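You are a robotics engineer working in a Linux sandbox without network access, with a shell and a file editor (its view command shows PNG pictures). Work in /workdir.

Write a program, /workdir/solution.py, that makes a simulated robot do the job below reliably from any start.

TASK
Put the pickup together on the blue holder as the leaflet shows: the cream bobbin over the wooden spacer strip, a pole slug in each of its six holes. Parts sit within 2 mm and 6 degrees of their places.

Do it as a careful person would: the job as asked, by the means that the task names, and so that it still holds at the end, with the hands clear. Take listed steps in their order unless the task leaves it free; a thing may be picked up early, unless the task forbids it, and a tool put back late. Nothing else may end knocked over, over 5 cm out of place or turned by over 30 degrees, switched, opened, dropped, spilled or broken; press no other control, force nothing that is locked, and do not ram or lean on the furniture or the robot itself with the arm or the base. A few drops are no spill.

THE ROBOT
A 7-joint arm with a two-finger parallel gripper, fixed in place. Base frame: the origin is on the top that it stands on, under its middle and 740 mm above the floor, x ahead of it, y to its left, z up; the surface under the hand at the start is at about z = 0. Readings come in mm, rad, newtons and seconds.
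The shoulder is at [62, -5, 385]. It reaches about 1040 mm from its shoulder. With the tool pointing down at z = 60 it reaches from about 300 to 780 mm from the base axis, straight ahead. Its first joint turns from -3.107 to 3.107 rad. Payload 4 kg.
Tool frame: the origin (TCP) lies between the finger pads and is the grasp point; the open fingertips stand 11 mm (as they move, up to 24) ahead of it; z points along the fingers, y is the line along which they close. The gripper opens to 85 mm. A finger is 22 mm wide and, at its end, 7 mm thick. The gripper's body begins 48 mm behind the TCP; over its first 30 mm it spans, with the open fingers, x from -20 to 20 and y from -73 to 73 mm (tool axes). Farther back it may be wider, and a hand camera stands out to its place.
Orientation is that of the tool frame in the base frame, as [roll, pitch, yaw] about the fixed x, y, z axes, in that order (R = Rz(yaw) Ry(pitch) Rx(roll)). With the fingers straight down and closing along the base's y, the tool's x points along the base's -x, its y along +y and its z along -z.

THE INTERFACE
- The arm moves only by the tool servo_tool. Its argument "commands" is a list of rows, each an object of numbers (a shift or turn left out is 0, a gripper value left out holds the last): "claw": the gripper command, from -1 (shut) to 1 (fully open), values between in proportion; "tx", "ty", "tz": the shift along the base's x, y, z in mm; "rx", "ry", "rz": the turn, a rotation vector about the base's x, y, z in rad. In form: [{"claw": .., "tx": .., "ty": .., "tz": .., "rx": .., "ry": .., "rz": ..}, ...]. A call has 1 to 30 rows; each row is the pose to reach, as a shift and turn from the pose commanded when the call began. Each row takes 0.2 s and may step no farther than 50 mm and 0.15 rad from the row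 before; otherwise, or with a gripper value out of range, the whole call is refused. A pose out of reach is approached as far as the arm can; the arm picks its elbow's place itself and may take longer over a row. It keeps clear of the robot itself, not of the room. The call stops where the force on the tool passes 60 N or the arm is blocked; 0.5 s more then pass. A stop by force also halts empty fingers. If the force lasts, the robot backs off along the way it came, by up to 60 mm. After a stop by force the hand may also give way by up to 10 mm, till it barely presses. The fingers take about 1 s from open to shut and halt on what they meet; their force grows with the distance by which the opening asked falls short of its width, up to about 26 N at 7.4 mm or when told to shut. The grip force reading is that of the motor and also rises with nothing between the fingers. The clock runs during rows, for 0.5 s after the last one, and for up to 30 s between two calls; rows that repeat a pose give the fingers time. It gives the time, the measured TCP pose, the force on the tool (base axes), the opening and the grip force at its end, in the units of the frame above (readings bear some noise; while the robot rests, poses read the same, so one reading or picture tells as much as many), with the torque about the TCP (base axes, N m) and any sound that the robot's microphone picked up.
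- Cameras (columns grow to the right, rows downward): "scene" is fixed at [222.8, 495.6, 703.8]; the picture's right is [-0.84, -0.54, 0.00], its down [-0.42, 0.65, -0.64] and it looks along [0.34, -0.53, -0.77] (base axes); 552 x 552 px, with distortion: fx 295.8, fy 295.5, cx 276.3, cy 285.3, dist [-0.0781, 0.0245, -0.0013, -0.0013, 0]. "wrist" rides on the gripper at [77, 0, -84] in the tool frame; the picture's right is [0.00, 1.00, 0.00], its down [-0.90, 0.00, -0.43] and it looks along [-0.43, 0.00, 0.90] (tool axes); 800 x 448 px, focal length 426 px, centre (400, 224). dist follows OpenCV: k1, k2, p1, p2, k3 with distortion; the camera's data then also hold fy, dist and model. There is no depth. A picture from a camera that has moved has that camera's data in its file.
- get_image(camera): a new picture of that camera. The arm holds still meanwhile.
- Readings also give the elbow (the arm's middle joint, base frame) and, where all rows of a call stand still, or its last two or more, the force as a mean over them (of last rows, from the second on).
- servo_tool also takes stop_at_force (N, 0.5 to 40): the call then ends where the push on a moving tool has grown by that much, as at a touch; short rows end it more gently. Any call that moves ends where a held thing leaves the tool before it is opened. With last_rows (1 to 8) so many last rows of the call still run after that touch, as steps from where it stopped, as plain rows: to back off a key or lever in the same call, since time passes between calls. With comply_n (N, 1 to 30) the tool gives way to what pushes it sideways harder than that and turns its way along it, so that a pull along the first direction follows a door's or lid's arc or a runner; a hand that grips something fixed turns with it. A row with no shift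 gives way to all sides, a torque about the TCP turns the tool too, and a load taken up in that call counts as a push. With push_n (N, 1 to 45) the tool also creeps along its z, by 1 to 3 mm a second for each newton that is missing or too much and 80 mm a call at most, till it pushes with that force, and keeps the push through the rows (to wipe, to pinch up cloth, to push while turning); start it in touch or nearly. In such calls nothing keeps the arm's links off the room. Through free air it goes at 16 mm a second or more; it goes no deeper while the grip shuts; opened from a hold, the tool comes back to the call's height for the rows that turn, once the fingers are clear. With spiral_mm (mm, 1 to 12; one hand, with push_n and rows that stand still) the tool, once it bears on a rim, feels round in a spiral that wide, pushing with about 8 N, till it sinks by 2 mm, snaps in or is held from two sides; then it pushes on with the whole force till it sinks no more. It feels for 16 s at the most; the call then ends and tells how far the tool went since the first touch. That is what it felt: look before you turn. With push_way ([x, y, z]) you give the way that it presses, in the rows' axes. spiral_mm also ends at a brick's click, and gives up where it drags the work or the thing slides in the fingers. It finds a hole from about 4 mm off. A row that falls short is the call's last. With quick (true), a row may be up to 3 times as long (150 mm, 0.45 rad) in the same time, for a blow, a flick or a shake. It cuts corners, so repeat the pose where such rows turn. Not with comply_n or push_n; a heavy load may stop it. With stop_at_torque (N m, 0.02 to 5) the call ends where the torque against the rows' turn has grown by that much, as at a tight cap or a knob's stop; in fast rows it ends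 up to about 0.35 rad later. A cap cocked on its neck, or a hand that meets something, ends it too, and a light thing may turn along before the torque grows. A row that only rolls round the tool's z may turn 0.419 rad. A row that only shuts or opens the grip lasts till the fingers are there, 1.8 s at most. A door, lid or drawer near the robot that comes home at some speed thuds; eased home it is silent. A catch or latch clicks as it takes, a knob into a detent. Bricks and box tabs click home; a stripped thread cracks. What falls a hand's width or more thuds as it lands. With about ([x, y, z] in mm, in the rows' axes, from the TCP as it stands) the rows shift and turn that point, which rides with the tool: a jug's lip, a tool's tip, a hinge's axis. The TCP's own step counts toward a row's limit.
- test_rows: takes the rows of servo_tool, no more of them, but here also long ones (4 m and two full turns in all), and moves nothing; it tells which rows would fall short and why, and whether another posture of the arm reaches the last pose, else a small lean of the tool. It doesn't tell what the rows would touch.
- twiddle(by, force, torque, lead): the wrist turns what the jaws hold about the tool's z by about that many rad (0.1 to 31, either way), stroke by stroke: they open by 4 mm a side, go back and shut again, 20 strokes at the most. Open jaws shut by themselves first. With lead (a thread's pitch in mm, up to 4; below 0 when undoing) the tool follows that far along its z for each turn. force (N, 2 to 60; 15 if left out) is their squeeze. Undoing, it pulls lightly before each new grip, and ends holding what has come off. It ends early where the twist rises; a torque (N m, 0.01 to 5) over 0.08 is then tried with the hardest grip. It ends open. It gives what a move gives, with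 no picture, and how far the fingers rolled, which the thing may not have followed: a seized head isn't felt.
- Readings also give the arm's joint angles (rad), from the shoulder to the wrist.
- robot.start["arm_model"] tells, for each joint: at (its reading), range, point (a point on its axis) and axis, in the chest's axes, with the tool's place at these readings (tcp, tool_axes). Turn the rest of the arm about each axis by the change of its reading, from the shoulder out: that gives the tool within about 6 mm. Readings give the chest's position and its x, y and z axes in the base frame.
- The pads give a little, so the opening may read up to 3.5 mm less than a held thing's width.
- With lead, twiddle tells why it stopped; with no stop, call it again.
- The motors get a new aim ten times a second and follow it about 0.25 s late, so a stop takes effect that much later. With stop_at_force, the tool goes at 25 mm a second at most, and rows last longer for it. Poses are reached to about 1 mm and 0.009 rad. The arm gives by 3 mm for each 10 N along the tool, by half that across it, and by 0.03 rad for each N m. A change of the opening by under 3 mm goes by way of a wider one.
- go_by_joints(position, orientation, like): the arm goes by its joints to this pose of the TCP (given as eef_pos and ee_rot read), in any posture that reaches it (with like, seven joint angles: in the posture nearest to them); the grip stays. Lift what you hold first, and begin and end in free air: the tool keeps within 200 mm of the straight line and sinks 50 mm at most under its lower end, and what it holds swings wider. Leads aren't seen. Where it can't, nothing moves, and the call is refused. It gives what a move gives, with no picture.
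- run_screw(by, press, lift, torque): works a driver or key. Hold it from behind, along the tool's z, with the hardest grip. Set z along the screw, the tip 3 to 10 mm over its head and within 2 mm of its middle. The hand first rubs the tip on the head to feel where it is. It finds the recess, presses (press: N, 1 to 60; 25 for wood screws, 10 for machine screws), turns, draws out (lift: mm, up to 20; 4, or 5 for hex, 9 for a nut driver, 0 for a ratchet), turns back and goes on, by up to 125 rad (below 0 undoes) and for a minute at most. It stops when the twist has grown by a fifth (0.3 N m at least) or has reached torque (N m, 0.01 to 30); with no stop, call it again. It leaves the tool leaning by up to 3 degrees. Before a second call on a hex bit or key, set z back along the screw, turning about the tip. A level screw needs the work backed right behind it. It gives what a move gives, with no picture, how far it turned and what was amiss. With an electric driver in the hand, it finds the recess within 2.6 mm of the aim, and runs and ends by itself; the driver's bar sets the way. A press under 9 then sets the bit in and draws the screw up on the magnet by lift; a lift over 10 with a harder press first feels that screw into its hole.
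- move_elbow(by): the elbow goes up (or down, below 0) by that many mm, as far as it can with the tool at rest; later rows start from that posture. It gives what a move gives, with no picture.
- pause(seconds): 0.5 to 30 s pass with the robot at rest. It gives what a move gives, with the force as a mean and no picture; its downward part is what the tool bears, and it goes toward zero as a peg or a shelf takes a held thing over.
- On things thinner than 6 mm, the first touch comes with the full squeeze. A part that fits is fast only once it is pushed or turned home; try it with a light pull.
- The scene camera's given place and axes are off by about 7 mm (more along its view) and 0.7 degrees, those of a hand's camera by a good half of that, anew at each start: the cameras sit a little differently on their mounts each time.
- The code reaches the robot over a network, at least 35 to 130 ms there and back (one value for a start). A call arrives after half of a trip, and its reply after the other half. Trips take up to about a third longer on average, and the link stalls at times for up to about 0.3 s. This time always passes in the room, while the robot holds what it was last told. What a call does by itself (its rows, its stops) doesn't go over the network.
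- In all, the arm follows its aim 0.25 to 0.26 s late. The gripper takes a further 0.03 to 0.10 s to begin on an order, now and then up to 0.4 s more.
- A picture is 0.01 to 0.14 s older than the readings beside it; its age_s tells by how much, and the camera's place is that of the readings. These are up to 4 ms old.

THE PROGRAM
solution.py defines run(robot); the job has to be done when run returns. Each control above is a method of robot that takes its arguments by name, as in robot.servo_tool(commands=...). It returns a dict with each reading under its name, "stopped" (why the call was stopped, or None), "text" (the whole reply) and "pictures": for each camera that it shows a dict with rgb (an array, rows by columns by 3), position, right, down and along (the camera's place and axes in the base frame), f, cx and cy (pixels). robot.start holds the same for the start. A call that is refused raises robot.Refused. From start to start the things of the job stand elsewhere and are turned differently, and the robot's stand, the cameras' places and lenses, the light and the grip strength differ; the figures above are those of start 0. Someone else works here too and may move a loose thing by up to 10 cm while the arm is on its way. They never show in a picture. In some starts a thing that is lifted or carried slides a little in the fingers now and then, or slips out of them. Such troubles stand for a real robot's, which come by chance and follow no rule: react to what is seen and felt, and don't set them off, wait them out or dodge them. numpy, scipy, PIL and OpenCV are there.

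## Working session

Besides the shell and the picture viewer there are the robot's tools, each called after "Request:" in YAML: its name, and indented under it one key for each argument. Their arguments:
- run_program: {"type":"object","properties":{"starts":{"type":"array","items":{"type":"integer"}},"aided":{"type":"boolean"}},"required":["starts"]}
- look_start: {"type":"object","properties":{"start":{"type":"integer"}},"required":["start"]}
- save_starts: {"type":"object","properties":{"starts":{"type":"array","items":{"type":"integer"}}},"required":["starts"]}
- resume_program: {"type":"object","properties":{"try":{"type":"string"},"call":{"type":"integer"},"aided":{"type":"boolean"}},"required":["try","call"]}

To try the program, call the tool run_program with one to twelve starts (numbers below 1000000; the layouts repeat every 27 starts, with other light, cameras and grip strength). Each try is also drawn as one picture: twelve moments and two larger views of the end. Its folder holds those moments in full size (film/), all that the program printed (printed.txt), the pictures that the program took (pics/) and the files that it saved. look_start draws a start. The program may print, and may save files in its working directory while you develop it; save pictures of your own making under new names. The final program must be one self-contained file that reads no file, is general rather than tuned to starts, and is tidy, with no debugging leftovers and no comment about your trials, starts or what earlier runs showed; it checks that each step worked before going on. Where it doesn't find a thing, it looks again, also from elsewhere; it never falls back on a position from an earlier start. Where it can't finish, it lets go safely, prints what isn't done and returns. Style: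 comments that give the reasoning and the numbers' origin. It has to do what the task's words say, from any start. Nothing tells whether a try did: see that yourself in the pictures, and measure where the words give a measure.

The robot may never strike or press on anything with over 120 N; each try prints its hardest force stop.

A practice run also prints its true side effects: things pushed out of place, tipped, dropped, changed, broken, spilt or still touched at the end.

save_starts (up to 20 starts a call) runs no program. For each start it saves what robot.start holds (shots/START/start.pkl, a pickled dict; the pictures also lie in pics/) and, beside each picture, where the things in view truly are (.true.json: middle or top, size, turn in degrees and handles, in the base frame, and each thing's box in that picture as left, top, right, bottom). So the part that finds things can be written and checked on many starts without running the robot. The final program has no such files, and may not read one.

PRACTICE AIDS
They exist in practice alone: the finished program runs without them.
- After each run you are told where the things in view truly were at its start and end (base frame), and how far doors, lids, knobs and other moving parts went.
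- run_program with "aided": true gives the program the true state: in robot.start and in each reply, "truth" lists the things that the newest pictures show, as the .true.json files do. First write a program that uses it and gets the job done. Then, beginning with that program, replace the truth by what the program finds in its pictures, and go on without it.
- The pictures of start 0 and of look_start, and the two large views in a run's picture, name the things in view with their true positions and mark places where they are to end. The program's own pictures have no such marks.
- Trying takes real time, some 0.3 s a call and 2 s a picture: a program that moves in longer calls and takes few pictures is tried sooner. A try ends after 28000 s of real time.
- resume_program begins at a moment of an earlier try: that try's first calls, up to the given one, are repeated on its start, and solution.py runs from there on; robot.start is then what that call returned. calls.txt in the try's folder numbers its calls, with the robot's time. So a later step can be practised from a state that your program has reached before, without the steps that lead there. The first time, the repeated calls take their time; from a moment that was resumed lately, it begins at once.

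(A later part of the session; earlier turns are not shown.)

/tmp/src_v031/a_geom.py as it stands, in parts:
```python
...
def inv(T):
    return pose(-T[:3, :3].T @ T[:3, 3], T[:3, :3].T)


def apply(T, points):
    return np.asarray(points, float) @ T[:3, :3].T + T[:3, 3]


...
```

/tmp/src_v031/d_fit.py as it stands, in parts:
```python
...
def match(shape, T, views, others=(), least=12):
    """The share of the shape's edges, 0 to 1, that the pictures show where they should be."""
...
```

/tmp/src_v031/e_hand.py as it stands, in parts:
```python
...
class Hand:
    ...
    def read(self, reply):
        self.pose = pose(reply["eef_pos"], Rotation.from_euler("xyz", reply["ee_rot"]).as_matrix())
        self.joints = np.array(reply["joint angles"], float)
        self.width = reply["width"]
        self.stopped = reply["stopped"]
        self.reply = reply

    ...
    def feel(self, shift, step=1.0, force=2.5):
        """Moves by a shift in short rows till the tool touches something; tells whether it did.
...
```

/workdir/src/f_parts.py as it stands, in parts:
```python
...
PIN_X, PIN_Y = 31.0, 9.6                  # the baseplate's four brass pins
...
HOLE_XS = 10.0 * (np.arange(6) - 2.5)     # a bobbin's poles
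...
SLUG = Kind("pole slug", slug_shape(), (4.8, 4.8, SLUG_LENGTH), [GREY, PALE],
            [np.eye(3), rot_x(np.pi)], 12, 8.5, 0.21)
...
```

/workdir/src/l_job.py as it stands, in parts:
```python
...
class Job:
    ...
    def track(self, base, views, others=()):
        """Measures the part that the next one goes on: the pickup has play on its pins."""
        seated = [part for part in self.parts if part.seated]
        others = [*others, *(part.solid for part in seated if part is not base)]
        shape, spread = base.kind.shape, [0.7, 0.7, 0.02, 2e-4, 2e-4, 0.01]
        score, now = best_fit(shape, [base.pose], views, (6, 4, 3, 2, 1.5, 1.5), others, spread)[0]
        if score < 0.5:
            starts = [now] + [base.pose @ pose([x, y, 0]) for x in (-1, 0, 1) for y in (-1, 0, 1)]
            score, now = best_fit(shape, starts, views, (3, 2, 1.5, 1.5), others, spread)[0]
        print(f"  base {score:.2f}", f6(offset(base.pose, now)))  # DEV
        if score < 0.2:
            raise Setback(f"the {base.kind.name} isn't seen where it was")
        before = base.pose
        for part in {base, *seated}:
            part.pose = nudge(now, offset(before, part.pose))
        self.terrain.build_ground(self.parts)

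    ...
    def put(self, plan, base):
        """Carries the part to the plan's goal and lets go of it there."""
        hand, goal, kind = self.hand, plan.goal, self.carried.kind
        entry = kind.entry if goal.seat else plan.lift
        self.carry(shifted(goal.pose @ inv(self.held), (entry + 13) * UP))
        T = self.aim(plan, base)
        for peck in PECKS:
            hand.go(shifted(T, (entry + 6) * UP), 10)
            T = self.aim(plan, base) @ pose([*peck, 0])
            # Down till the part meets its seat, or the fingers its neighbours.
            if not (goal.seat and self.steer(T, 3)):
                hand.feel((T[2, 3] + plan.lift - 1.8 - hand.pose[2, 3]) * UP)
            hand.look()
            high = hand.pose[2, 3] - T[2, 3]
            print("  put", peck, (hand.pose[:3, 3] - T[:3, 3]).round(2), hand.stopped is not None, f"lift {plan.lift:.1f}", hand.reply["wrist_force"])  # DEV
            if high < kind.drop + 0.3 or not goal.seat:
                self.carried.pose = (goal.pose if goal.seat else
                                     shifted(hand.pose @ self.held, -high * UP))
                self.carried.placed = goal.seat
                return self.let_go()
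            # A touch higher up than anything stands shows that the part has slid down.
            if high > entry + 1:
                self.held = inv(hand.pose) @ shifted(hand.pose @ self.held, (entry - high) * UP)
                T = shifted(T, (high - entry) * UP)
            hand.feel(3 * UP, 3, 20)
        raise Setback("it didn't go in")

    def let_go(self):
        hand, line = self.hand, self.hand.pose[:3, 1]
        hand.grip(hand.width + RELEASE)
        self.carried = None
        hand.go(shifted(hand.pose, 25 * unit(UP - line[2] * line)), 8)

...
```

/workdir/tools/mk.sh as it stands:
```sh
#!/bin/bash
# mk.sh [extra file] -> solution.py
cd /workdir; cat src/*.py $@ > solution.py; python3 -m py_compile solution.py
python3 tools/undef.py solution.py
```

```bash
cd /workdir && cat > /tmp/inh.py <<'E'
import pickle,glob,re,numpy as np
np.set_printoptions(precision=2,suppress=True,linewidth=200)
rows={}
for f in sorted(glob.glob('/workdir/runs/03[012]*/out.txt')):
    name=None; k=0; per={}
    for l in open(f):
        m=re.match(r'== (.*?) call',l)
        if m: name=m[1]; k=0; seat=False
        m=re.match(r'  plan cost \S+ goal (\S+)',l)
        if m: seat=float(m[1])==0
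        m=re.match(r'  in hand .* T:\[(.*?)\]',l)
        if m and seat:
            k+=1
            v=np.array(m[1].split(),float)
            if abs(v[:2]).max()<2: rows.setdefault(('hand',name,min(k,3)),[]).append(v); per.setdefault(name,[]).append(v)
        m=re.match(r'  base \S+ \[(.*?)\]',l)
        if m:
            v=np.array(m[1].split(),float)
            rows.setdefault(('base',name,min(k,3)),[]).append(v)
    if 'pole slug' in per: print(f.split('/')[-2],np.mean(per['pole slug'],0))
for k,v in sorted(rows.items()):
    if len(v)>3: print(k,len(v),np.mean(v,0),np.std(v,0))
E
python3 /tmp/inh.py
```

```text
030_start11 [ 0.24 -0.08 -0.15]
030_start16 [ 0.38  0.04 -0.06]
030_start17 [ 0.78  0.22 -0.23]
030_start19 [-0.09 -0.13 -0.21]
030_start20 [ 0.54  0.11 -0.15]
030_start21 [-0.12  0.09 -0.06]
030_start23 [ 0.66 -0.09 -0.16]
030_start26 [-0.52  0.2   0.33]
030_start4 [-0.19 -0.02 -0.24]
031_start17 [ 0.63 -0.05 -0.25]
031_start18 [ 0.08 -0.31 -0.29]
031_start20 [ 0.74  0.29 -0.22]
031_start23 [ 0.41  0.08 -0.03]
031_start24 [ 0.33 -0.02 -0.04]
031_start25 [ 0.15 -0.06  0.18]
031_start26 [ 0.17 -0.18 -0.23]
031_start38 [-0.01 -0.22 -0.31]
032_start108 [ 0.41  0.23 -0.35]
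032_start109 [0.32 0.06 0.62]
032_start110 [ 0.11  0.06 -0.07]
032_start111 [ 0.22 -0.27 -0.15]
032_start112 [ 0.22 -0.12 -0.25]
032_start113 [ 0.13 -0.07 -0.21]
032_start114 [ 0.42  0.02 -0.25]
032_start115 [0.04 0.11 0.15]
032_start116 [ 0.4  -0.08 -0.38]
('base', 'baseplate', 0) 27 [-0.05 -0.18  0.  ] [0.3  0.27 0.01]
('base', 'baseplate', 1) 26 [0.05 0.16 0.  ] [0.24 0.32 0.  ]
('base', 'baseplate', 2) 26 [0.01 0.07 0.  ] [0.24 0.15 0.  ]
('base', 'black bobbin', 0) 30 [-0.04 -0.21  0.  ] [0.23 0.32 0.01]
('base', 'black bobbin', 1) 26 [0.02 0.06 0.  ] [0.18 0.21 0.  ]
('base', 'black bobbin', 2) 26 [0.01 0.08 0.  ] [0.11 0.18 0.  ]
('base', 'cream bobbin', 0) 27 [-0.12 -0.1   0.  ] [0.17 0.43 0.  ]
('base', 'cream bobbin', 1) 26 [-0.03  0.37  0.  ] [0.31 0.5  0.  ]
('base', 'cream bobbin', 2) 26 [ 0.04 -0.02  0.  ] [0.28 0.31 0.  ]
('base', 'cream bobbin', 3) 6 [0.09 0.03 0.  ] [0.3  0.26 0.  ]
('base', 'magnet', 0) 31 [-0.01 -0.03 -0.  ] [0.23 0.22 0.01]
('base', 'magnet', 1) 26 [-0.    0.08  0.  ] [0.23 0.24 0.  ]
('base', 'magnet', 2) 26 [0.01 0.08 0.  ] [0.21 0.19 0.  ]
('base', 'magnet', 3) 6 [-0.02  0.02  0.  ] [0.19 0.15 0.  ]
('base', 'pole slug', 0) 208 [-0.06 -0.06  0.  ] [0.29 0.38 0.01]
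('base', 'pole slug', 1) 151 [0.02 0.01 0.  ] [0.25 0.21 0.  ]
('base', 'pole slug', 2) 151 [0.01 0.01 0.  ] [0.22 0.24 0.  ]
('base', 'pole slug', 3) 48 [-0.05 -0.02  0.  ] [0.27 0.25 0.  ]
('base', 'spacer strip', 0) 27 [-0.05 -0.41  0.  ] [0.32 0.33 0.02]
('base', 'spacer strip', 1) 26 [-0.07  0.09  0.  ] [0.26 0.15 0.  ]
('base', 'spacer strip', 2) 26 [-0.02 -0.04  0.  ] [0.16 0.15 0.  ]
('base', 'spacer strip', 3) 5 [-0.04  0.1   0.  ] [0.19 0.21 0.  ]
('hand', 'baseplate', 1) 26 [-0.11  0.04  0.1 ] [0.45 0.38 0.37]
('hand', 'baseplate', 2) 26 [-0.1  -0.05  0.24] [0.38 0.48 0.45]
('hand', 'black bobbin', 1) 26 [0.02 0.05 0.35] [0.46 0.33 0.48]
('hand', 'black bobbin', 2) 26 [ 0.22 -0.06  0.3 ] [0.43 0.25 0.44]
('hand', 'cream bobbin', 1) 26 [ 0.08 -0.07  0.23] [0.41 0.3  0.58]
('hand', 'cream bobbin', 2) 26 [ 0.15 -0.05  0.08] [0.39 0.33 0.44]
('hand', 'cream bobbin', 3) 6 [ 0.07 -0.02 -0.35] [0.37 0.3  0.74]
('hand', 'magnet', 1) 26 [0.27 0.09 0.02] [0.43 0.34 0.69]
('hand', 'magnet', 2) 26 [ 0.2   0.02 -0.06] [0.53 0.34 0.62]
('hand', 'magnet', 3) 5 [ 0.32  0.08 -0.18] [0.93 0.38 1.27]
('hand', 'pole slug', 1) 151 [ 0.23 -0.02 -0.13] [0.5  0.29 0.54]
('hand', 'pole slug', 2) 151 [ 0.22 -0.01 -0.1 ] [0.48 0.32 0.53]
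('hand', 'pole slug', 3) 47 [ 0.48  0.05 -0.14] [0.64 0.38 0.5 ]
('hand', 'spacer strip', 1) 26 [ 0.41  0.03 -0.2 ] [0.49 0.28 0.59]
('hand', 'spacer strip', 2) 26 [ 0.19  0.14 -0.15] [0.5  0.36 0.49]
('hand', 'spacer strip', 3) 5 [ 0.24 -0.06 -0.52] [0.55 0.29 0.17]
```

```bash
cd /workdir && cat src/i_terrain.py src/j_search.py
```

```text
# ---------------------------------------------------------------------------------------------
# A height map of the bench, in the holder's frame, for the fingers to find their way down.
# ---------------------------------------------------------------------------------------------

FRONT_EDGE = -134.0   # of the bench, in the holder's y; beyond it the pictures show the floor


def tints(image):
    """Red over green, green over blue, and green, as logarithms: shade leaves the first two."""
    red, green, blue = np.moveaxis(np.log(image + 0.03), -1, 0)
    return np.stack([red - green, green - blue, green], -1)


def within(values, low, high, soft):
    """1 between low and high, falling to 0 at soft beyond them."""
    return np.clip(1 + np.minimum(values - low, high - values) / soft, 0, 1)


def gather(views, image_of, points):
    """Sums images of the views at points; gives the sums and how many views show each point."""
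    total, seen = np.zeros((2, *points.shape[:-1]), np.float32)
    for view in views:
        pixels, shown = view.shows(points)
        if shown.any():
            total[shown] += sample(image_of(view), pixels[shown])
            seen += shown
    return total, seen


class Terrain:
    """Knows the board by its model, and other things by where no bare bench is to be seen."""

    CORNER, SIZE = np.array([-340, -200]), (520, 760)   # cells of 1 mm: rows along y, columns x
    LEVELS = np.array([1.5, 4, 7, 10, 14, 18, 23, 30, 38, 46])

    def __init__(self, holder, views):
        self.holder = holder
        self.ground, self.clutter = np.zeros((2, *self.SIZE), np.float32)
        rows, columns = np.mgrid[:self.SIZE[0]:2, :self.SIZE[1]:2]
        self.grid = apply(holder, np.dstack([columns, rows, 0 * rows]) + [*self.CORNER, 0])
        self.build_ground([])
        self.on_bench = rows + self.CORNER[1] > FRONT_EDGE
        # Most of the board is bare, so that the median there is the tint of wood in this light.
        board = apply(holder, [(x, y, 0) for x in range(-200, 80, 10) for y in range(-85, 90, 10)])
        seen = [(view, view.project(board)[0]) for view in views]
        self.wood = np.median(np.vstack([tints(sample(view.image, pixels[view.inside(pixels)]))
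                                         for view, pixels in seen]), 0)
        self.carve(views, holder[:3, 3], 600)

    def build_ground(self, parts):
        """The ground is what is fixed: bench, board, holder and the parts seated on it."""
        self.ground[:] = 0
        for solid in [(BOARD, self.holder), (HOLDER, self.holder)] + [
                part.solid for part in parts if part.seated]:
            self.stamp(self.ground, *solid)
        self.grid[..., 2] = self.ground[::2, ::2]

    def gap_under(self, shape, T):
        """How far a level thing's underside is over the ground that would bear it."""
        points = apply(T, shape.skin)
        points = points[points[:, 2] < points[:, 2].min() + 0.5]
        return points[:, 2].min() - np.percentile(self.read(self.ground, points), 90)

    def cells(self, points):
        return apply(inv(self.holder), points)[..., :2] - self.CORNER

    def read(self, heights, points):
        return sample(heights, self.cells(points))

    def outline(self, points, grow=0.0):
        """The cells under the convex hull of points."""
        mask = np.zeros(self.SIZE, np.uint8)
        hull = cv2.convexHull(np.round(16 * self.cells(points)).astype(np.int32))
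        cv2.fillConvexPoly(mask, hull, 1, shift=4)
        if grow:
            cv2.polylines(mask, [hull], True, 1, int(2 * grow), shift=4)
        return mask > 0

    def stamp(self, heights, shape, T):
        for corners in shape.prisms:
            corners = apply(T, corners)
            under = self.outline(corners)
            heights[under] = np.maximum(heights[under], corners[:, 2].max())

    def tinted(self, view):
        """The picture's tints, as they differ from the wood's."""
        return tints(cv2.GaussianBlur(view.image, (0, 0), 0.8)) - self.wood.astype(np.float32)

    def over_bench(self, view, columns=None, rows=None):
        """False for the pixels (of all, if none are given) that look past the bench's edge."""
        edge = apply(self.holder, [(x, FRONT_EDGE + 1, -BOARD_TOP) for x in (100, 0)])
        normal = np.cross(*(edge - view.eye)) @ view.camera[:3, :3]
        if columns is None:
            rows, columns = np.ogrid[:view.size[1], :view.size[0]]
        return (normal[0] * (columns - view.centre[0]) + normal[1] * (rows - view.centre[1])
                + normal[2] * view.f > 0)

    def around(self, T, parts):
        """The things that may hide something at T."""
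        return [(BOARD, self.holder), (HOLDER, self.holder)] + [
            part.solid for part in parts if np.linalg.norm(part.middle - T[:3, 3]) < 90]

    def bare(self, view):
        """For each pixel, from 0 to 1, how surely it shows wood, the flat mailer or the floor."""
        if view.bare is None:
            red, yellow, light = np.moveaxis(self.tinted(view), 2, 0)
            # Where the red channel is near its limit, it tells too little red.
            red = np.where(view.image[..., 0] > 0.9, np.maximum(red, 0), red)
            wood = (within(red, -0.04, 0.1, 0.03) * within(yellow, -0.06, 0.16, 0.04)
                    * within(light, -0.9, 1, 0.2))
            mailer = within(red, -0.7, -0.48, 0.06) * within(yellow, -0.06, 0.05, 0.03)
            view.bare = np.max([wood, mailer, ~self.over_bench(view)], 0).astype(np.float32)
        return view.bare

    def carve(self, views, middle, radius):
        """A point in the air is free if some picture shows bare ground behind it.

        A thing stands on the ground, so that its height is that of the lowest free point.
        """
        # The rack and the holder are not of wood, and only parts lie on them.
        todo = ((np.linalg.norm(self.grid[..., :2] - middle[:2], axis=2) < radius)
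                & (self.grid[..., 2] < self.holder[2, 3] + 1) & self.on_bench)
        heights = np.full(todo.shape, np.nan, np.float32)
        for level in self.LEVELS:
            air = self.grid[todo] + level * UP
            free, seen = gather(views, self.bare, air)
            free = free > np.minimum(1.2, 0.35 * seen)
            if level == self.LEVELS[0]:
                heights[todo] = np.where(free, 0, np.where(seen >= 2, air[:, 2], np.nan))
                todo[todo] = ~free & (seen >= 2)
            else:
                heights[todo] = air[:, 2]
                todo[todo] = ~free
        heights = np.where(np.isnan(heights), self.clutter[::2, ::2], heights)
        # Shiny things mirror the wood here and there, which leaves holes in them.
        self.clutter = ndimage.grey_closing(heights, 3).repeat(2, 0).repeat(2, 1)

    def clear(self, part):
        """Forgets what was seen where a part lay."""
        self.clutter[self.outline(apply(part.pose, part.kind.shape.skin), 2.5)] = 0

    def easel(self):
        """The leaflet's easel as a shape and its pose, from its white foot; None if not seen."""
        # It reaches in from the map's left, before the guitar. Parts that touch it are narrower
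        # than the opening, and its print leaves holes.
        labels, _ = ndimage.label(ndimage.binary_opening(self.clutter[:300, :135] > 0,
                                                         np.ones((41, 21))))
        rows, columns = np.nonzero(np.isin(labels, labels[:, 15]) & (labels > 0))
        if len(rows) < 2000:
            return None
        corner = self.CORNER + [columns.max(), rows.min()]
        return EASEL, self.holder @ pose([*corner, -BOARD_TOP], np.roll(np.eye(3), 1, 0))


# ---------------------------------------------------------------------------------------------
# Finding parts: their colour tells where to try, their edges in several pictures decide.
# ---------------------------------------------------------------------------------------------

class Part:
    def __init__(self, kind, T, score):
        self.kind, self.pose, self.score = kind, T, score
        self.placed = False    # let go over its seat
        self.seated = False    # and seen to be in it
        self.troubles = 0      # tries since it was last in the fingers
        self.drawn = 0 * UP    # the shift by which it was last drawn along

    @property
    def middle(self):
        return apply(self.pose, self.kind.middle)

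    @property
    def lies(self):
        """Whether it is a slug that has fallen over."""
        return self.kind is SLUG and abs(self.pose[2, 2]) < 0.7

    @property
    def tilt(self):
        """How far it is from the right way up."""
        return min(lean(self.pose @ turn) for turn in self.kind.turns)

    @property
    def solid(self):
        return self.kind.shape, self.pose


def suits(colours, tinted):
    """For each tint, from 0 to 1, how well it suits one of the colours."""
    return np.max([np.prod([within(tinted[..., k], *ranges[k], soft)
                            for k, soft in enumerate((0.03, 0.04, 0.15))], 0)
                   for ranges in colours], 0)


def coloured(terrain, kind, view):
    return suits(kind.tints, terrain.tinted(view)) * terrain.over_bench(view)


def tints_at(terrain, view, points, others):
    """The picture's tints at points, less the wood's; nan where they aren't to be seen."""
    flat = points.reshape(-1, 3)
    pixels, shown = view.shows(flat)
    for shape, place in others:
        shown[shown] = ~shape.hides(apply(inv(place), flat[shown]), apply(inv(place), view.eye))
    tinted = tints(sample(view.image, pixels)) - terrain.wood
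    # The floor is grey too; it counts as wood.
    tinted *= terrain.over_bench(view, *pixels.T)[:, None]
    return np.where(shown[:, None], tinted, np.nan).reshape(points.shape)


def mean_seen(votes, least, otherwise=0.0):
    """The mean of the votes that aren't nan, made up to at least so many with another value."""
    count = np.isfinite(votes).sum()
    return (np.nansum(votes) + otherwise * max(least - count, 0)) / max(count, least)


def best_views(views, kind, T, count):
    """The views that show a part at T whole and near, from as many sides as may be."""
    middle, points, chosen = apply(T, kind.middle), apply(T, kind.shape.skin[::9]), []
    merits = {view: view.shows(points)[1].mean() ** 2 / np.linalg.norm(view.eye - middle)
              for view in views}
    while len(chosen) < count and max(merits.values(), default=0) > 0:
        chosen.append(max(merits, key=merits.get))
        del merits[chosen[-1]]
        for view in merits:
            apart = np.linalg.norm(unit(view.eye - middle) - unit(chosen[-1].eye - middle))
            merits[view] *= min(1, 0.5 + apart)
    return chosen


def peaks(score, count, apart, least):
    """Row and column of the highest peaks that are so many cells apart."""
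    score = score.copy()
    for _ in range(count):
        row, column = np.unravel_index(score.argmax(), score.shape)
        if score[row, column] < least:
            return
        yield row, column
        cv2.circle(score, (int(column), int(row)), apart, -1, -1)


def open_cells(terrain, parts, grow):
    """The cells of the bench that no known loose part covers."""
    free = terrain.on_bench.copy()
    for part in parts:
        if not part.seated:
            free &= ~terrain.outline(apply(part.pose, part.kind.shape.skin), grow)[::2, ::2]
    return free


def likely_poses(terrain, kind, views, parts):
    """Level poses in which a patch of the kind's colour has the kind's size, the best first."""
    length, width, height = kind.size
    # A long part rests on the highest ground under it.
    points = terrain.grid.copy()
    points[..., 2] = ndimage.maximum_filter(points[..., 2], 12) + height
    votes, seen = gather(views, lambda view: coloured(terrain, kind, view), points)
    votes = votes / np.maximum(seen, 1.5) * open_cells(terrain, parts, 1)
    y, x = np.mgrid[-50:51:2, -50:51:2]
    yaws, scores = np.arange(72) * np.pi / 36, []
    # The second half turn is for the part on its side.
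    for yaw in yaws:
        beyond = np.maximum(np.abs(x * np.cos(yaw) + y * np.sin(yaw)) - length / 2,
                            np.abs(y * np.cos(yaw) - x * np.sin(yaw))
                            - (width if yaw < 3.14 else height) / 2)
        inside, around = np.clip(0.5 - beyond / 2, 0, 1), (beyond > 2) & (beyond < 7)
        scores.append(cv2.filter2D(votes, -1, inside / inside.sum() - around / around.sum())
                      * (1 if yaw < 3.14 else 0.7))
    for row, column in peaks(np.max(scores, 0), 8, 14, 0.08):
        yaw = yaws[np.argmax([score[row, column] for score in scores])]
        yield pose(points[row, column] - height * UP, rot_z(heading(terrain.holder) + yaw))


def attitudes(terrain, kind, T):
    """Poses about a level one: as it is, then leaning on something, on its side or upside down."""
    middle = apply(T, kind.middle)
    for roll, pitch in ((0, 0), (0, 0.15), (0, -0.15), (0.45, 0), (-0.45, 0), (0.9, 0), (-0.9, 0),
                        (1.57, 0), (-1.57, 0), (3.14, 0)):
        for yaw in (0, np.pi) if len(kind.turns) == 1 else (0,):
            R = T[:3, :3] @ rot_z(yaw) @ rot_y(pitch) @ rot_x(roll)
            start = pose(middle - R @ kind.middle, R)
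            # By an edge, it isn't known yet whether the part lies on the upper or lower level.
            points = apply(start, kind.shape.skin)
            ground = terrain.read(terrain.ground, points)
            low, high = ground.min() - points[:, 2].min(), (ground - points[:, 2]).max()
            for rise in (low, high) if high - low > 3 else (high,):
                yield shifted(start, rise * UP)


def likeness(terrain, kind, T, views, others):
    """From 0 to 1, how well edges and colours bear out that a part of the kind is at T."""
    def colour(shares, along=0):
        points = apply(T, kind.middle + kind.size * np.array(shares) + [along, 0, 0])
        return np.array([suits(kind.tints, tints_at(terrain, view, points, others))
                         for view in views])

    inner = colour([(x, y, z) for x in np.linspace(-0.4, 0.4, 11) for y in (-0.3, 0.3)
                    for z in (0, 0.4)])
    # A longer thing or a shadow of the same colour goes on beyond the ends.
    beyond = kind.shape.skin[:, 0].max() + 7
    ends = [mean_seen(colour([(0, y, 0.4) for y in (-0.2, 0, 0.2)], s * beyond), 3, 0.5)
            for s in (1, -1)]
    # Nothing lies under the bench's top, or in something else.
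    skin = apply(T, kind.shape.skin)
    sunk = terrain.ground.min() - skin[:, 2].min()
    for shape, place in others:
        sunk = max(sunk, -np.percentile(shape.distance(apply(inv(place), skin[::5])), 5))
    return (match(kind.shape, T, views, others, 1.5 * kind.size[0]) * within(sunk, -np.inf, 2.5, 3)
            * min(1, 0.2 + mean_seen(inner, 44)) * (1 - 0.4 * max(ends)))


def best_fit(shape, starts, views, reaches, others, spread=None):
    """Fits from each start; gives (match, pose) of each, the best first."""
    poses = [fit(shape, start, views, reaches, others, spread=spread) for start in starts]
    return sorted(((match(shape, T, views, others), T) for T in poses), key=lambda f: -f[0])


def polish(shape, T, views, others):
    """A fit can catch on a neighbouring edge; starts a little aside get it out of that."""
    steps = np.diag([3, 2.5, 2.5, 0.2, 0.06, 0.06])
    score, T = best_fit(shape, [T], views, (4, 3, 2, 2, 1.5, 1.5), others)[0]
    for _ in range(3):
        starts = [nudge(T, sign * step) for step in steps for sign in (1, -1)]
        better, found = best_fit(shape, starts, views, (4, 3, 2, 1.5), others)[0]
        if better < score + 0.02:
            break
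        score, T = best_fit(shape, [found], views, (1.5, 1.5), others)[0]
    return T


def fit_any_way(terrain, kind, T, views, others):
    """The best pose near T, however the part may lie. The right way up is the likeliest."""
    def merit(found):
        return found[0] - 0.08 * (Part(kind, found[1], 0).tilt > 1.2)

    shape, tries = kind.shape, []
    for start in attitudes(terrain, kind, T):
        start = fit(shape, start, views[:3], (9, 7, 5), others,
                    spread=[10, 10, 2, 0.005, 0.005, 0.5])
        tries += best_fit(shape, [start], views[:3], (5, 3, 2), others)
        if len(tries) >= 4 and max(score for score, _ in tries) > 0.62:
            break
    starts = [found for _, found in sorted(tries, key=merit)[-4:]]
    tries = sorted(best_fit(shape, starts, views, (4, 3, 2, 1.5), others), key=merit)
    if tries[-1][0] > 0.25:
        polished = [polish(shape, T, views[:4], others) for _, T in tries[-2:]]
        tries = [(match(shape, T, views, others), T) for T in polished]
    return max(tries, key=merit)[1]


def find_part(terrain, kind, views, parts):
    """The best of the places where a long part may be, or None."""
    best = None
    for T in likely_poses(terrain, kind, views, parts):
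        near = best_views(views, kind, T, 5)
        others = terrain.around(T, parts)
        T = fit_any_way(terrain, kind, T, near, others)
        part = Part(kind, T, likeness(terrain, kind, T, near, others))
        if part.score > (best.score if best else 0.3):
            best = part
        if part.score > 0.55:
            break
    return best


def slug_poses(foot):
    """A slug over a point of the ground: standing, and lying in any of eight directions."""
    lying = [rot_z(k * np.pi / 8) @ rot_y(np.pi / 2) for k in range(8)]
    return [pose(foot)], [pose(foot + SLUG_RADIUS * UP - R @ SLUG.middle, R) for R in lying]


def slug_likeness(terrain, T, views, others):
    """A slug's sides mirror the ground, but the top of a standing one is a grey spot, and along
    a lying one runs a grey streak. Unlike other things' edges, these end on all four sides."""
    standing, middle = abs(T[2, 2]) > 0.7, apply(T, SLUG.middle)
    stations, lanes = np.meshgrid([-1, 0, 1], np.linspace(-1.6, 1.6, 5), indexing="ij")
    long, wide, end = (1, 0.5, 5) if standing else (5, 1, 10.5)
    zones = np.array([np.dstack([x + length * stations, y + wide * lanes]) for x, y, length in (
        (0, 0, long), (0, 6, long), (0, -6, long), (end, 0, 1), (-end, 0, 1))])
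    votes = [np.zeros((7, 0))]
    for view in views:
        sight = unit(middle - view.eye)
        across = unit(np.cross(sight, T[:3, 0 if standing else 2]))
        if standing:
            points = middle + 7.2 * UP + zones @ [np.cross(across, sight), across]
            points[0, ..., 2] = middle[2] + 7.2
        else:
            points = middle - SLUG_RADIUS * sight + zones @ [T[:3, 2], across]
        # Known parts that show beside it don't count: the sides' points are put behind those.
        for shape, place in others[2:]:
            behind = view.eye + 1.3 * (points[1:] - view.eye)
            covered = shape.hides(apply(inv(place), behind.reshape(-1, 3)),
                                  apply(inv(place), view.eye)).reshape(4, 3, 5)
            points[1:][covered] = behind[covered]
        tinted = tints_at(terrain, view, points, others)
        vote = np.fmax.reduce(suits(SLUG.tints, tinted), 2)
        if not standing:
            # Where there is no streak, most of it is a third darker than the wood on both sides.
            light = np.sort(tinted[..., 2])[..., 2]
            ground = np.fmin.reduce(light[1:3].mean(1))
            darker = within(light - ground, -1.5, -0.3, 0.2) * within(ground, -0.7, 1, 0.2)
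            vote[[0, 3, 4]] = np.fmax(vote, 0.8 * darker)[[0, 3, 4]]
        votes.append(np.vstack([vote, np.fmax.reduce(suits([GREEN], tinted[1:3]), 2)]))
    spot, *sides, left, right = np.hstack(votes)
    # On the green mailer's rim there is a white tab of about a slug's length.
    tab = abs(mean_seen(left, 1) - mean_seen(right, 1)) * (not standing)
    # One side may have a grey neighbour.
    sides = np.sort([mean_seen(side, 3, 0.3) for side in sides]) @ [0, 0, 0.65, 0.35]
    # The ends and screws of bigger things look much alike, but have no free air round them.
    ring = middle + [rot_z(k * np.pi / 8) @ [9, 0, 0] for k in range(16)]
    taken = terrain.read(terrain.clutter, ring) > terrain.read(terrain.ground, ring) + 6
    for shape, place in others:
        taken &= shape.distance(apply(inv(place), ring)) > 4
    return (match(SLUG.shape, T, views, others, 60) * max(mean_seen(spot, 6) - sides, 0)
            * max(1 - 1.5 * taken.mean(), 0.5) * (1 - 0.55 * tab))


def fit_slug(terrain, starts, views, others):
    """A slug either stands or lies on something level; only the mailer's 2 mm aren't known."""
    standing = abs(starts[0][2, 2]) > 0.7
    spread = [5, 5, 1, 0.002, 0.002, 0.002] if standing else [1, 5, 5, 0.5, 0.002, 0.002]
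    _, T = best_fit(SLUG.shape, starts, views, (5, 4, 3, 2), others, spread)[0]
    # The ends of a lying one are too short to draw the fit to them from afar.
    poses = [fit(SLUG.shape, T @ pose(along * UP), views, (3, 2, 1.5, 1.5), others,
                 spread=spread) for along in ((0,) if standing else (0, 3, -3, 6, -6))]
    return max((Part(SLUG, T, slug_likeness(terrain, T, views, others)) for T in poses),
               key=lambda part: part.score)


def find_slugs(terrain, views, parts):
    """All that look like slugs, the likeliest first. Their sides mirror what is about, but the
    top of a standing one is grey, and so is a streak along the back of a lying one."""
    grey = {view: coloured(terrain, SLUG, view) for view in views}
    odd = {view: np.maximum(grey[view], 0.6 - terrain.bare(view)) * terrain.over_bench(view)
           for view in views}
    # The print on the boxes has grey spots too, and so have the guitar's metal parts.
    tall = terrain.clutter[::2, ::2] > terrain.grid[..., 2] + 6
    free = open_cells(terrain, parts, 2) * (1 - cv2.blur(tall.astype(np.float32), (11, 11)))
    found = []
    for lying, (images, height) in enumerate(((grey, SLUG_LENGTH), (odd, 1.6 * SLUG_RADIUS))):
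        votes, seen = gather(views, images.get, terrain.grid + height * UP)
        votes = votes / np.maximum(seen, 2)
        spot = cv2.GaussianBlur(votes, (0, 0), 0.8) - cv2.blur(votes, (9, 9))
        for row, column in peaks(spot * free, 50, 3, 0.05):
            starts = slug_poses(terrain.grid[row, column])[lying]
            near = best_views(views, SLUG, starts[0], 5)
            found.append(fit_slug(terrain, starts, near, terrain.around(starts[0], parts)))
    slugs = []
    for part in sorted(found, key=lambda part: -part.score):
        if part.score > 0.15 and all(np.linalg.norm(part.middle - s.middle) > 7 for s in slugs):
            slugs.append(part)
    return slugs


def bedded(terrain, shape, T, views, others):
    """A level pose set down on the ground, if it is near it.

    The shadow at a part's foot hides its lowest edges, so that it seems up to 1 mm too high.
    """
    gap = terrain.gap_under(shape, T)
    if abs(gap) > 1.6:
        return T
    upright = np.abs(T[2, :3]) > 0.7
    return fit(shape, shifted(T, -gap * UP), views, (2, 1.5, 1.5), others,
               spread=np.r_[np.where(upright, 0.01, 2), np.where(upright, 0.1, 1e-4)])


def screws_seen(T, views):
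    """Whether the black bobbin's screw heads are on the face where its pose T has them.

    Both faces have the same outline, but the heads are over twice as bright as the flange.
    """
    votes = 0
    for view in views:
        facing = unit(apply(inv(T), view.eye) - BLACK.middle)[2]
        z = 12.7 if facing > 0 else -0.7
        heads, flange = (view.shows(apply(T, [(x, y, z) for x in HOLE_XS for y in ys]))
                         for ys in ((-1.2, 1.2), (-6.5, 6.5)))
        if abs(facing) > 0.25 and min(heads[1].sum(), flange[1].sum()) > 5:
            heads, flange = (np.median(sample(view.image, pixels[shown])) + 0.03
                             for pixels, shown in (heads, flange))
            votes += facing * np.clip(np.log(heads / flange) - 0.25, -0.25, 0.5)
    return votes >= 0


def refit_part(terrain, part, views, others):
    """A long part as close pictures show it near where it was thought to be."""
    kind, shape = part.kind, part.kind.shape
    score, T = best_fit(shape, [part.pose], views, (6, 4, 3, 2, 1.5, 1.5), others)[0]
    if score < 0.62:
        T = polish(shape, T, views, others)
    if match(shape, T, views, others) < 0.45:
        R = rot_z(heading(part.pose))
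        any_way = fit_any_way(terrain, kind, pose(part.middle - kind.middle, R), views, others)
        T = max(T, any_way, key=lambda found: match(shape, found, views, others))
    if kind is BASEPLATE:
        # Only the keeper bar tells its ends apart.
        turned = polish(shape, T @ pose(turn=rot_z(np.pi)), views, others)
        T = max(T, turned, key=lambda found: match(shape, found, views, others))
    if kind is BLACK and not screws_seen(T, views):
        T = fit(shape, T @ WHITE.turns[2], views, (4, 3, 2, 1.5, 1.5), others)
    # Shadows make a thin part seem to lean a little. Lying level is the likelier, if it fits.
    face = np.abs(T[2, :3]).argmax()
    R = swing(T[:3, face] * np.sign(T[2, face]), UP) @ T[:3, :3]
    spread = np.r_[5, 5, 5, np.where(np.arange(3) == face, 0.5, 1e-4)]
    score, level = best_fit(shape, [pose(apply(T, kind.middle) - R @ kind.middle, R)], views,
                            (3, 2, 1.5, 1.5), others, spread)[0]
    found = Part(kind, T, likeness(terrain, kind, T, views, others))
    if score > match(shape, T, views, others) - 0.05:
        found.pose = bedded(terrain, shape, level, views, others)
    return found


def refit_slug(terrain, part, views, others):
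    """A slug as close pictures show it near where it was thought to be."""
    T = part.pose @ SLUG.turns[int(part.pose[2, 2] < -0.7)]
    if part.placed:
        # In its hole it shows hardly more than its top. If it stuck on the way down, its sides show.
        spread = [2, 2, 1, 0.002, 0.002, 0.002]
        score, high = best_fit(SLUG.shape, [pose(T[:3, 3] + rise * UP) for rise in (3, 6, 9, 12)],
                               views, (4, 3, 2, 1.5, 1.5), others, spread)[0]
        print(f"  stuck? {score:.2f}", (high - T)[:3, 3].round(1), filled(views, T))  # DEV
        if score > 0.5 and high[2, 3] > T[2, 3] + 2.5:
            return Part(SLUG, high, score)
        return Part(SLUG, T, float(filled(views, T)))
    if T[2, 2] > 0.7:
        gap = terrain.gap_under(SLUG.shape, T)
        starts = [pose(T[:3, 3] - drop * UP) for drop in ((gap,) if abs(gap) < 4 else (0, gap))]
    else:
        starts = [pose(part.middle - R @ SLUG.middle, R) for R in
                  [rot_z(np.arctan2(T[1, 2], T[0, 2]) + turn) @ rot_y(np.pi / 2)
                   for turn in (0, 0.3, -0.3)]]
    found = fit_slug(terrain, starts, views, others)
    found.pose = bedded(terrain, SLUG.shape, found.pose, views, others)
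    return found


def filled(views, T):
    """Whether there is a slug in the cream bobbin's hole at T.

    An empty hole has at most 0.3 of the flange's brightness, a slug's top at least 0.5.
    """
    top = apply(T, [(x, y, SLUG_LENGTH) for x in (-0.8, 0.8) for y in (-0.8, 0.8)])
    flange = apply(T, [(x, y, 12) for x in (-3, 0, 3) for y in (-6, 6)])
    ratios = [sample(view.image, view.project(top)[0]).mean()
              / np.median(sample(view.image, view.project(flange)[0]))
              for view in views if view.shows(top)[1].all()]
    return len(ratios) > 0 and np.median(ratios) > 0.42
```

```bash
cd /workdir && cp -r src /tmp/src_v032 && cat tools/ed.py && python3 - <<'E'
import re
p='/workdir/src/l_job.py'; s=open(p).read()
s=s.replace('''                self.carried.placed = goal.seat
                return self.let_go()
''','''                self.carried.placed = goal.seat
                if goal.seat and kind is SLUG:
                    self.centre()
                return self.let_go()
''')
s=s.replace('''    def let_go(self):
''','''    def centre(self):
        """Draws the pickup to the middle of its play, by the slug that is held in its hole.

        The holes in baseplate, bobbin and round the slug add up to 1.5 mm of play each way, and
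        every slug that goes in pushes the pickup a little farther off.
        """
        holder = self.bench.holder
        x, y, _ = apply(inv(holder) @ self.hand.pose @ self.held, SLUG.middle)
        astray = np.array([min(x - HOLE_XS, key=abs), y - PIN_Y])
        print("  centre", astray.round(2))  # DEV
        if np.linalg.norm(astray) > 0.5:
            self.hand.feel(holder[:3, :2] @ -astray)
            print("  centred", (apply(inv(holder) @ self.hand.pose @ self.held, SLUG.middle)[:2] - [x, y] + astray).round(2), self.hand.stopped is not None)  # DEV

    def let_go(self):
''')
s=s.replace('''        before = base.pose
        for part in {base, *seated}:
''','''        before = base.pose
        for part in {base, *seated, *(p for p in self.parts if p.kind is SLUG and p.placed)}:
''')
open(p,'w').write(s)
E
tools/mk.sh tools/spy.py tools/dev_run.py
```

```text
import glob
def sub(old,new,count=1):
    hits=[f for f in glob.glob('/workdir/src/*.py')+['/workdir/tools/spy.py','/workdir/tools/dev_run.py'] if old in open(f).read()]
    assert len(hits)==1,(len(hits),old)
    s=open(hits[0]).read(); assert s.count(old)==count,(s.count(old),old)
    open(hits[0],'w').write(s.replace(old,new))
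def between(a,b,new):
    hits=[f for f in glob.glob('/workdir/src/*.py') if a in open(f).read()]
    assert len(hits)==1,(len(hits),a)
    s=open(hits[0]).read(); assert s.count(a)==1,a
    i=s.index(a); j=s.index(b,i) if b else len(s)
    open(hits[0],'w').write(s[:i]+new+s[j:])
UNDEFINED x in top
UNDEFINED out in top
UNDEFINED back in top
UNDEFINED sphere in top
UNDEFINED k in top
```

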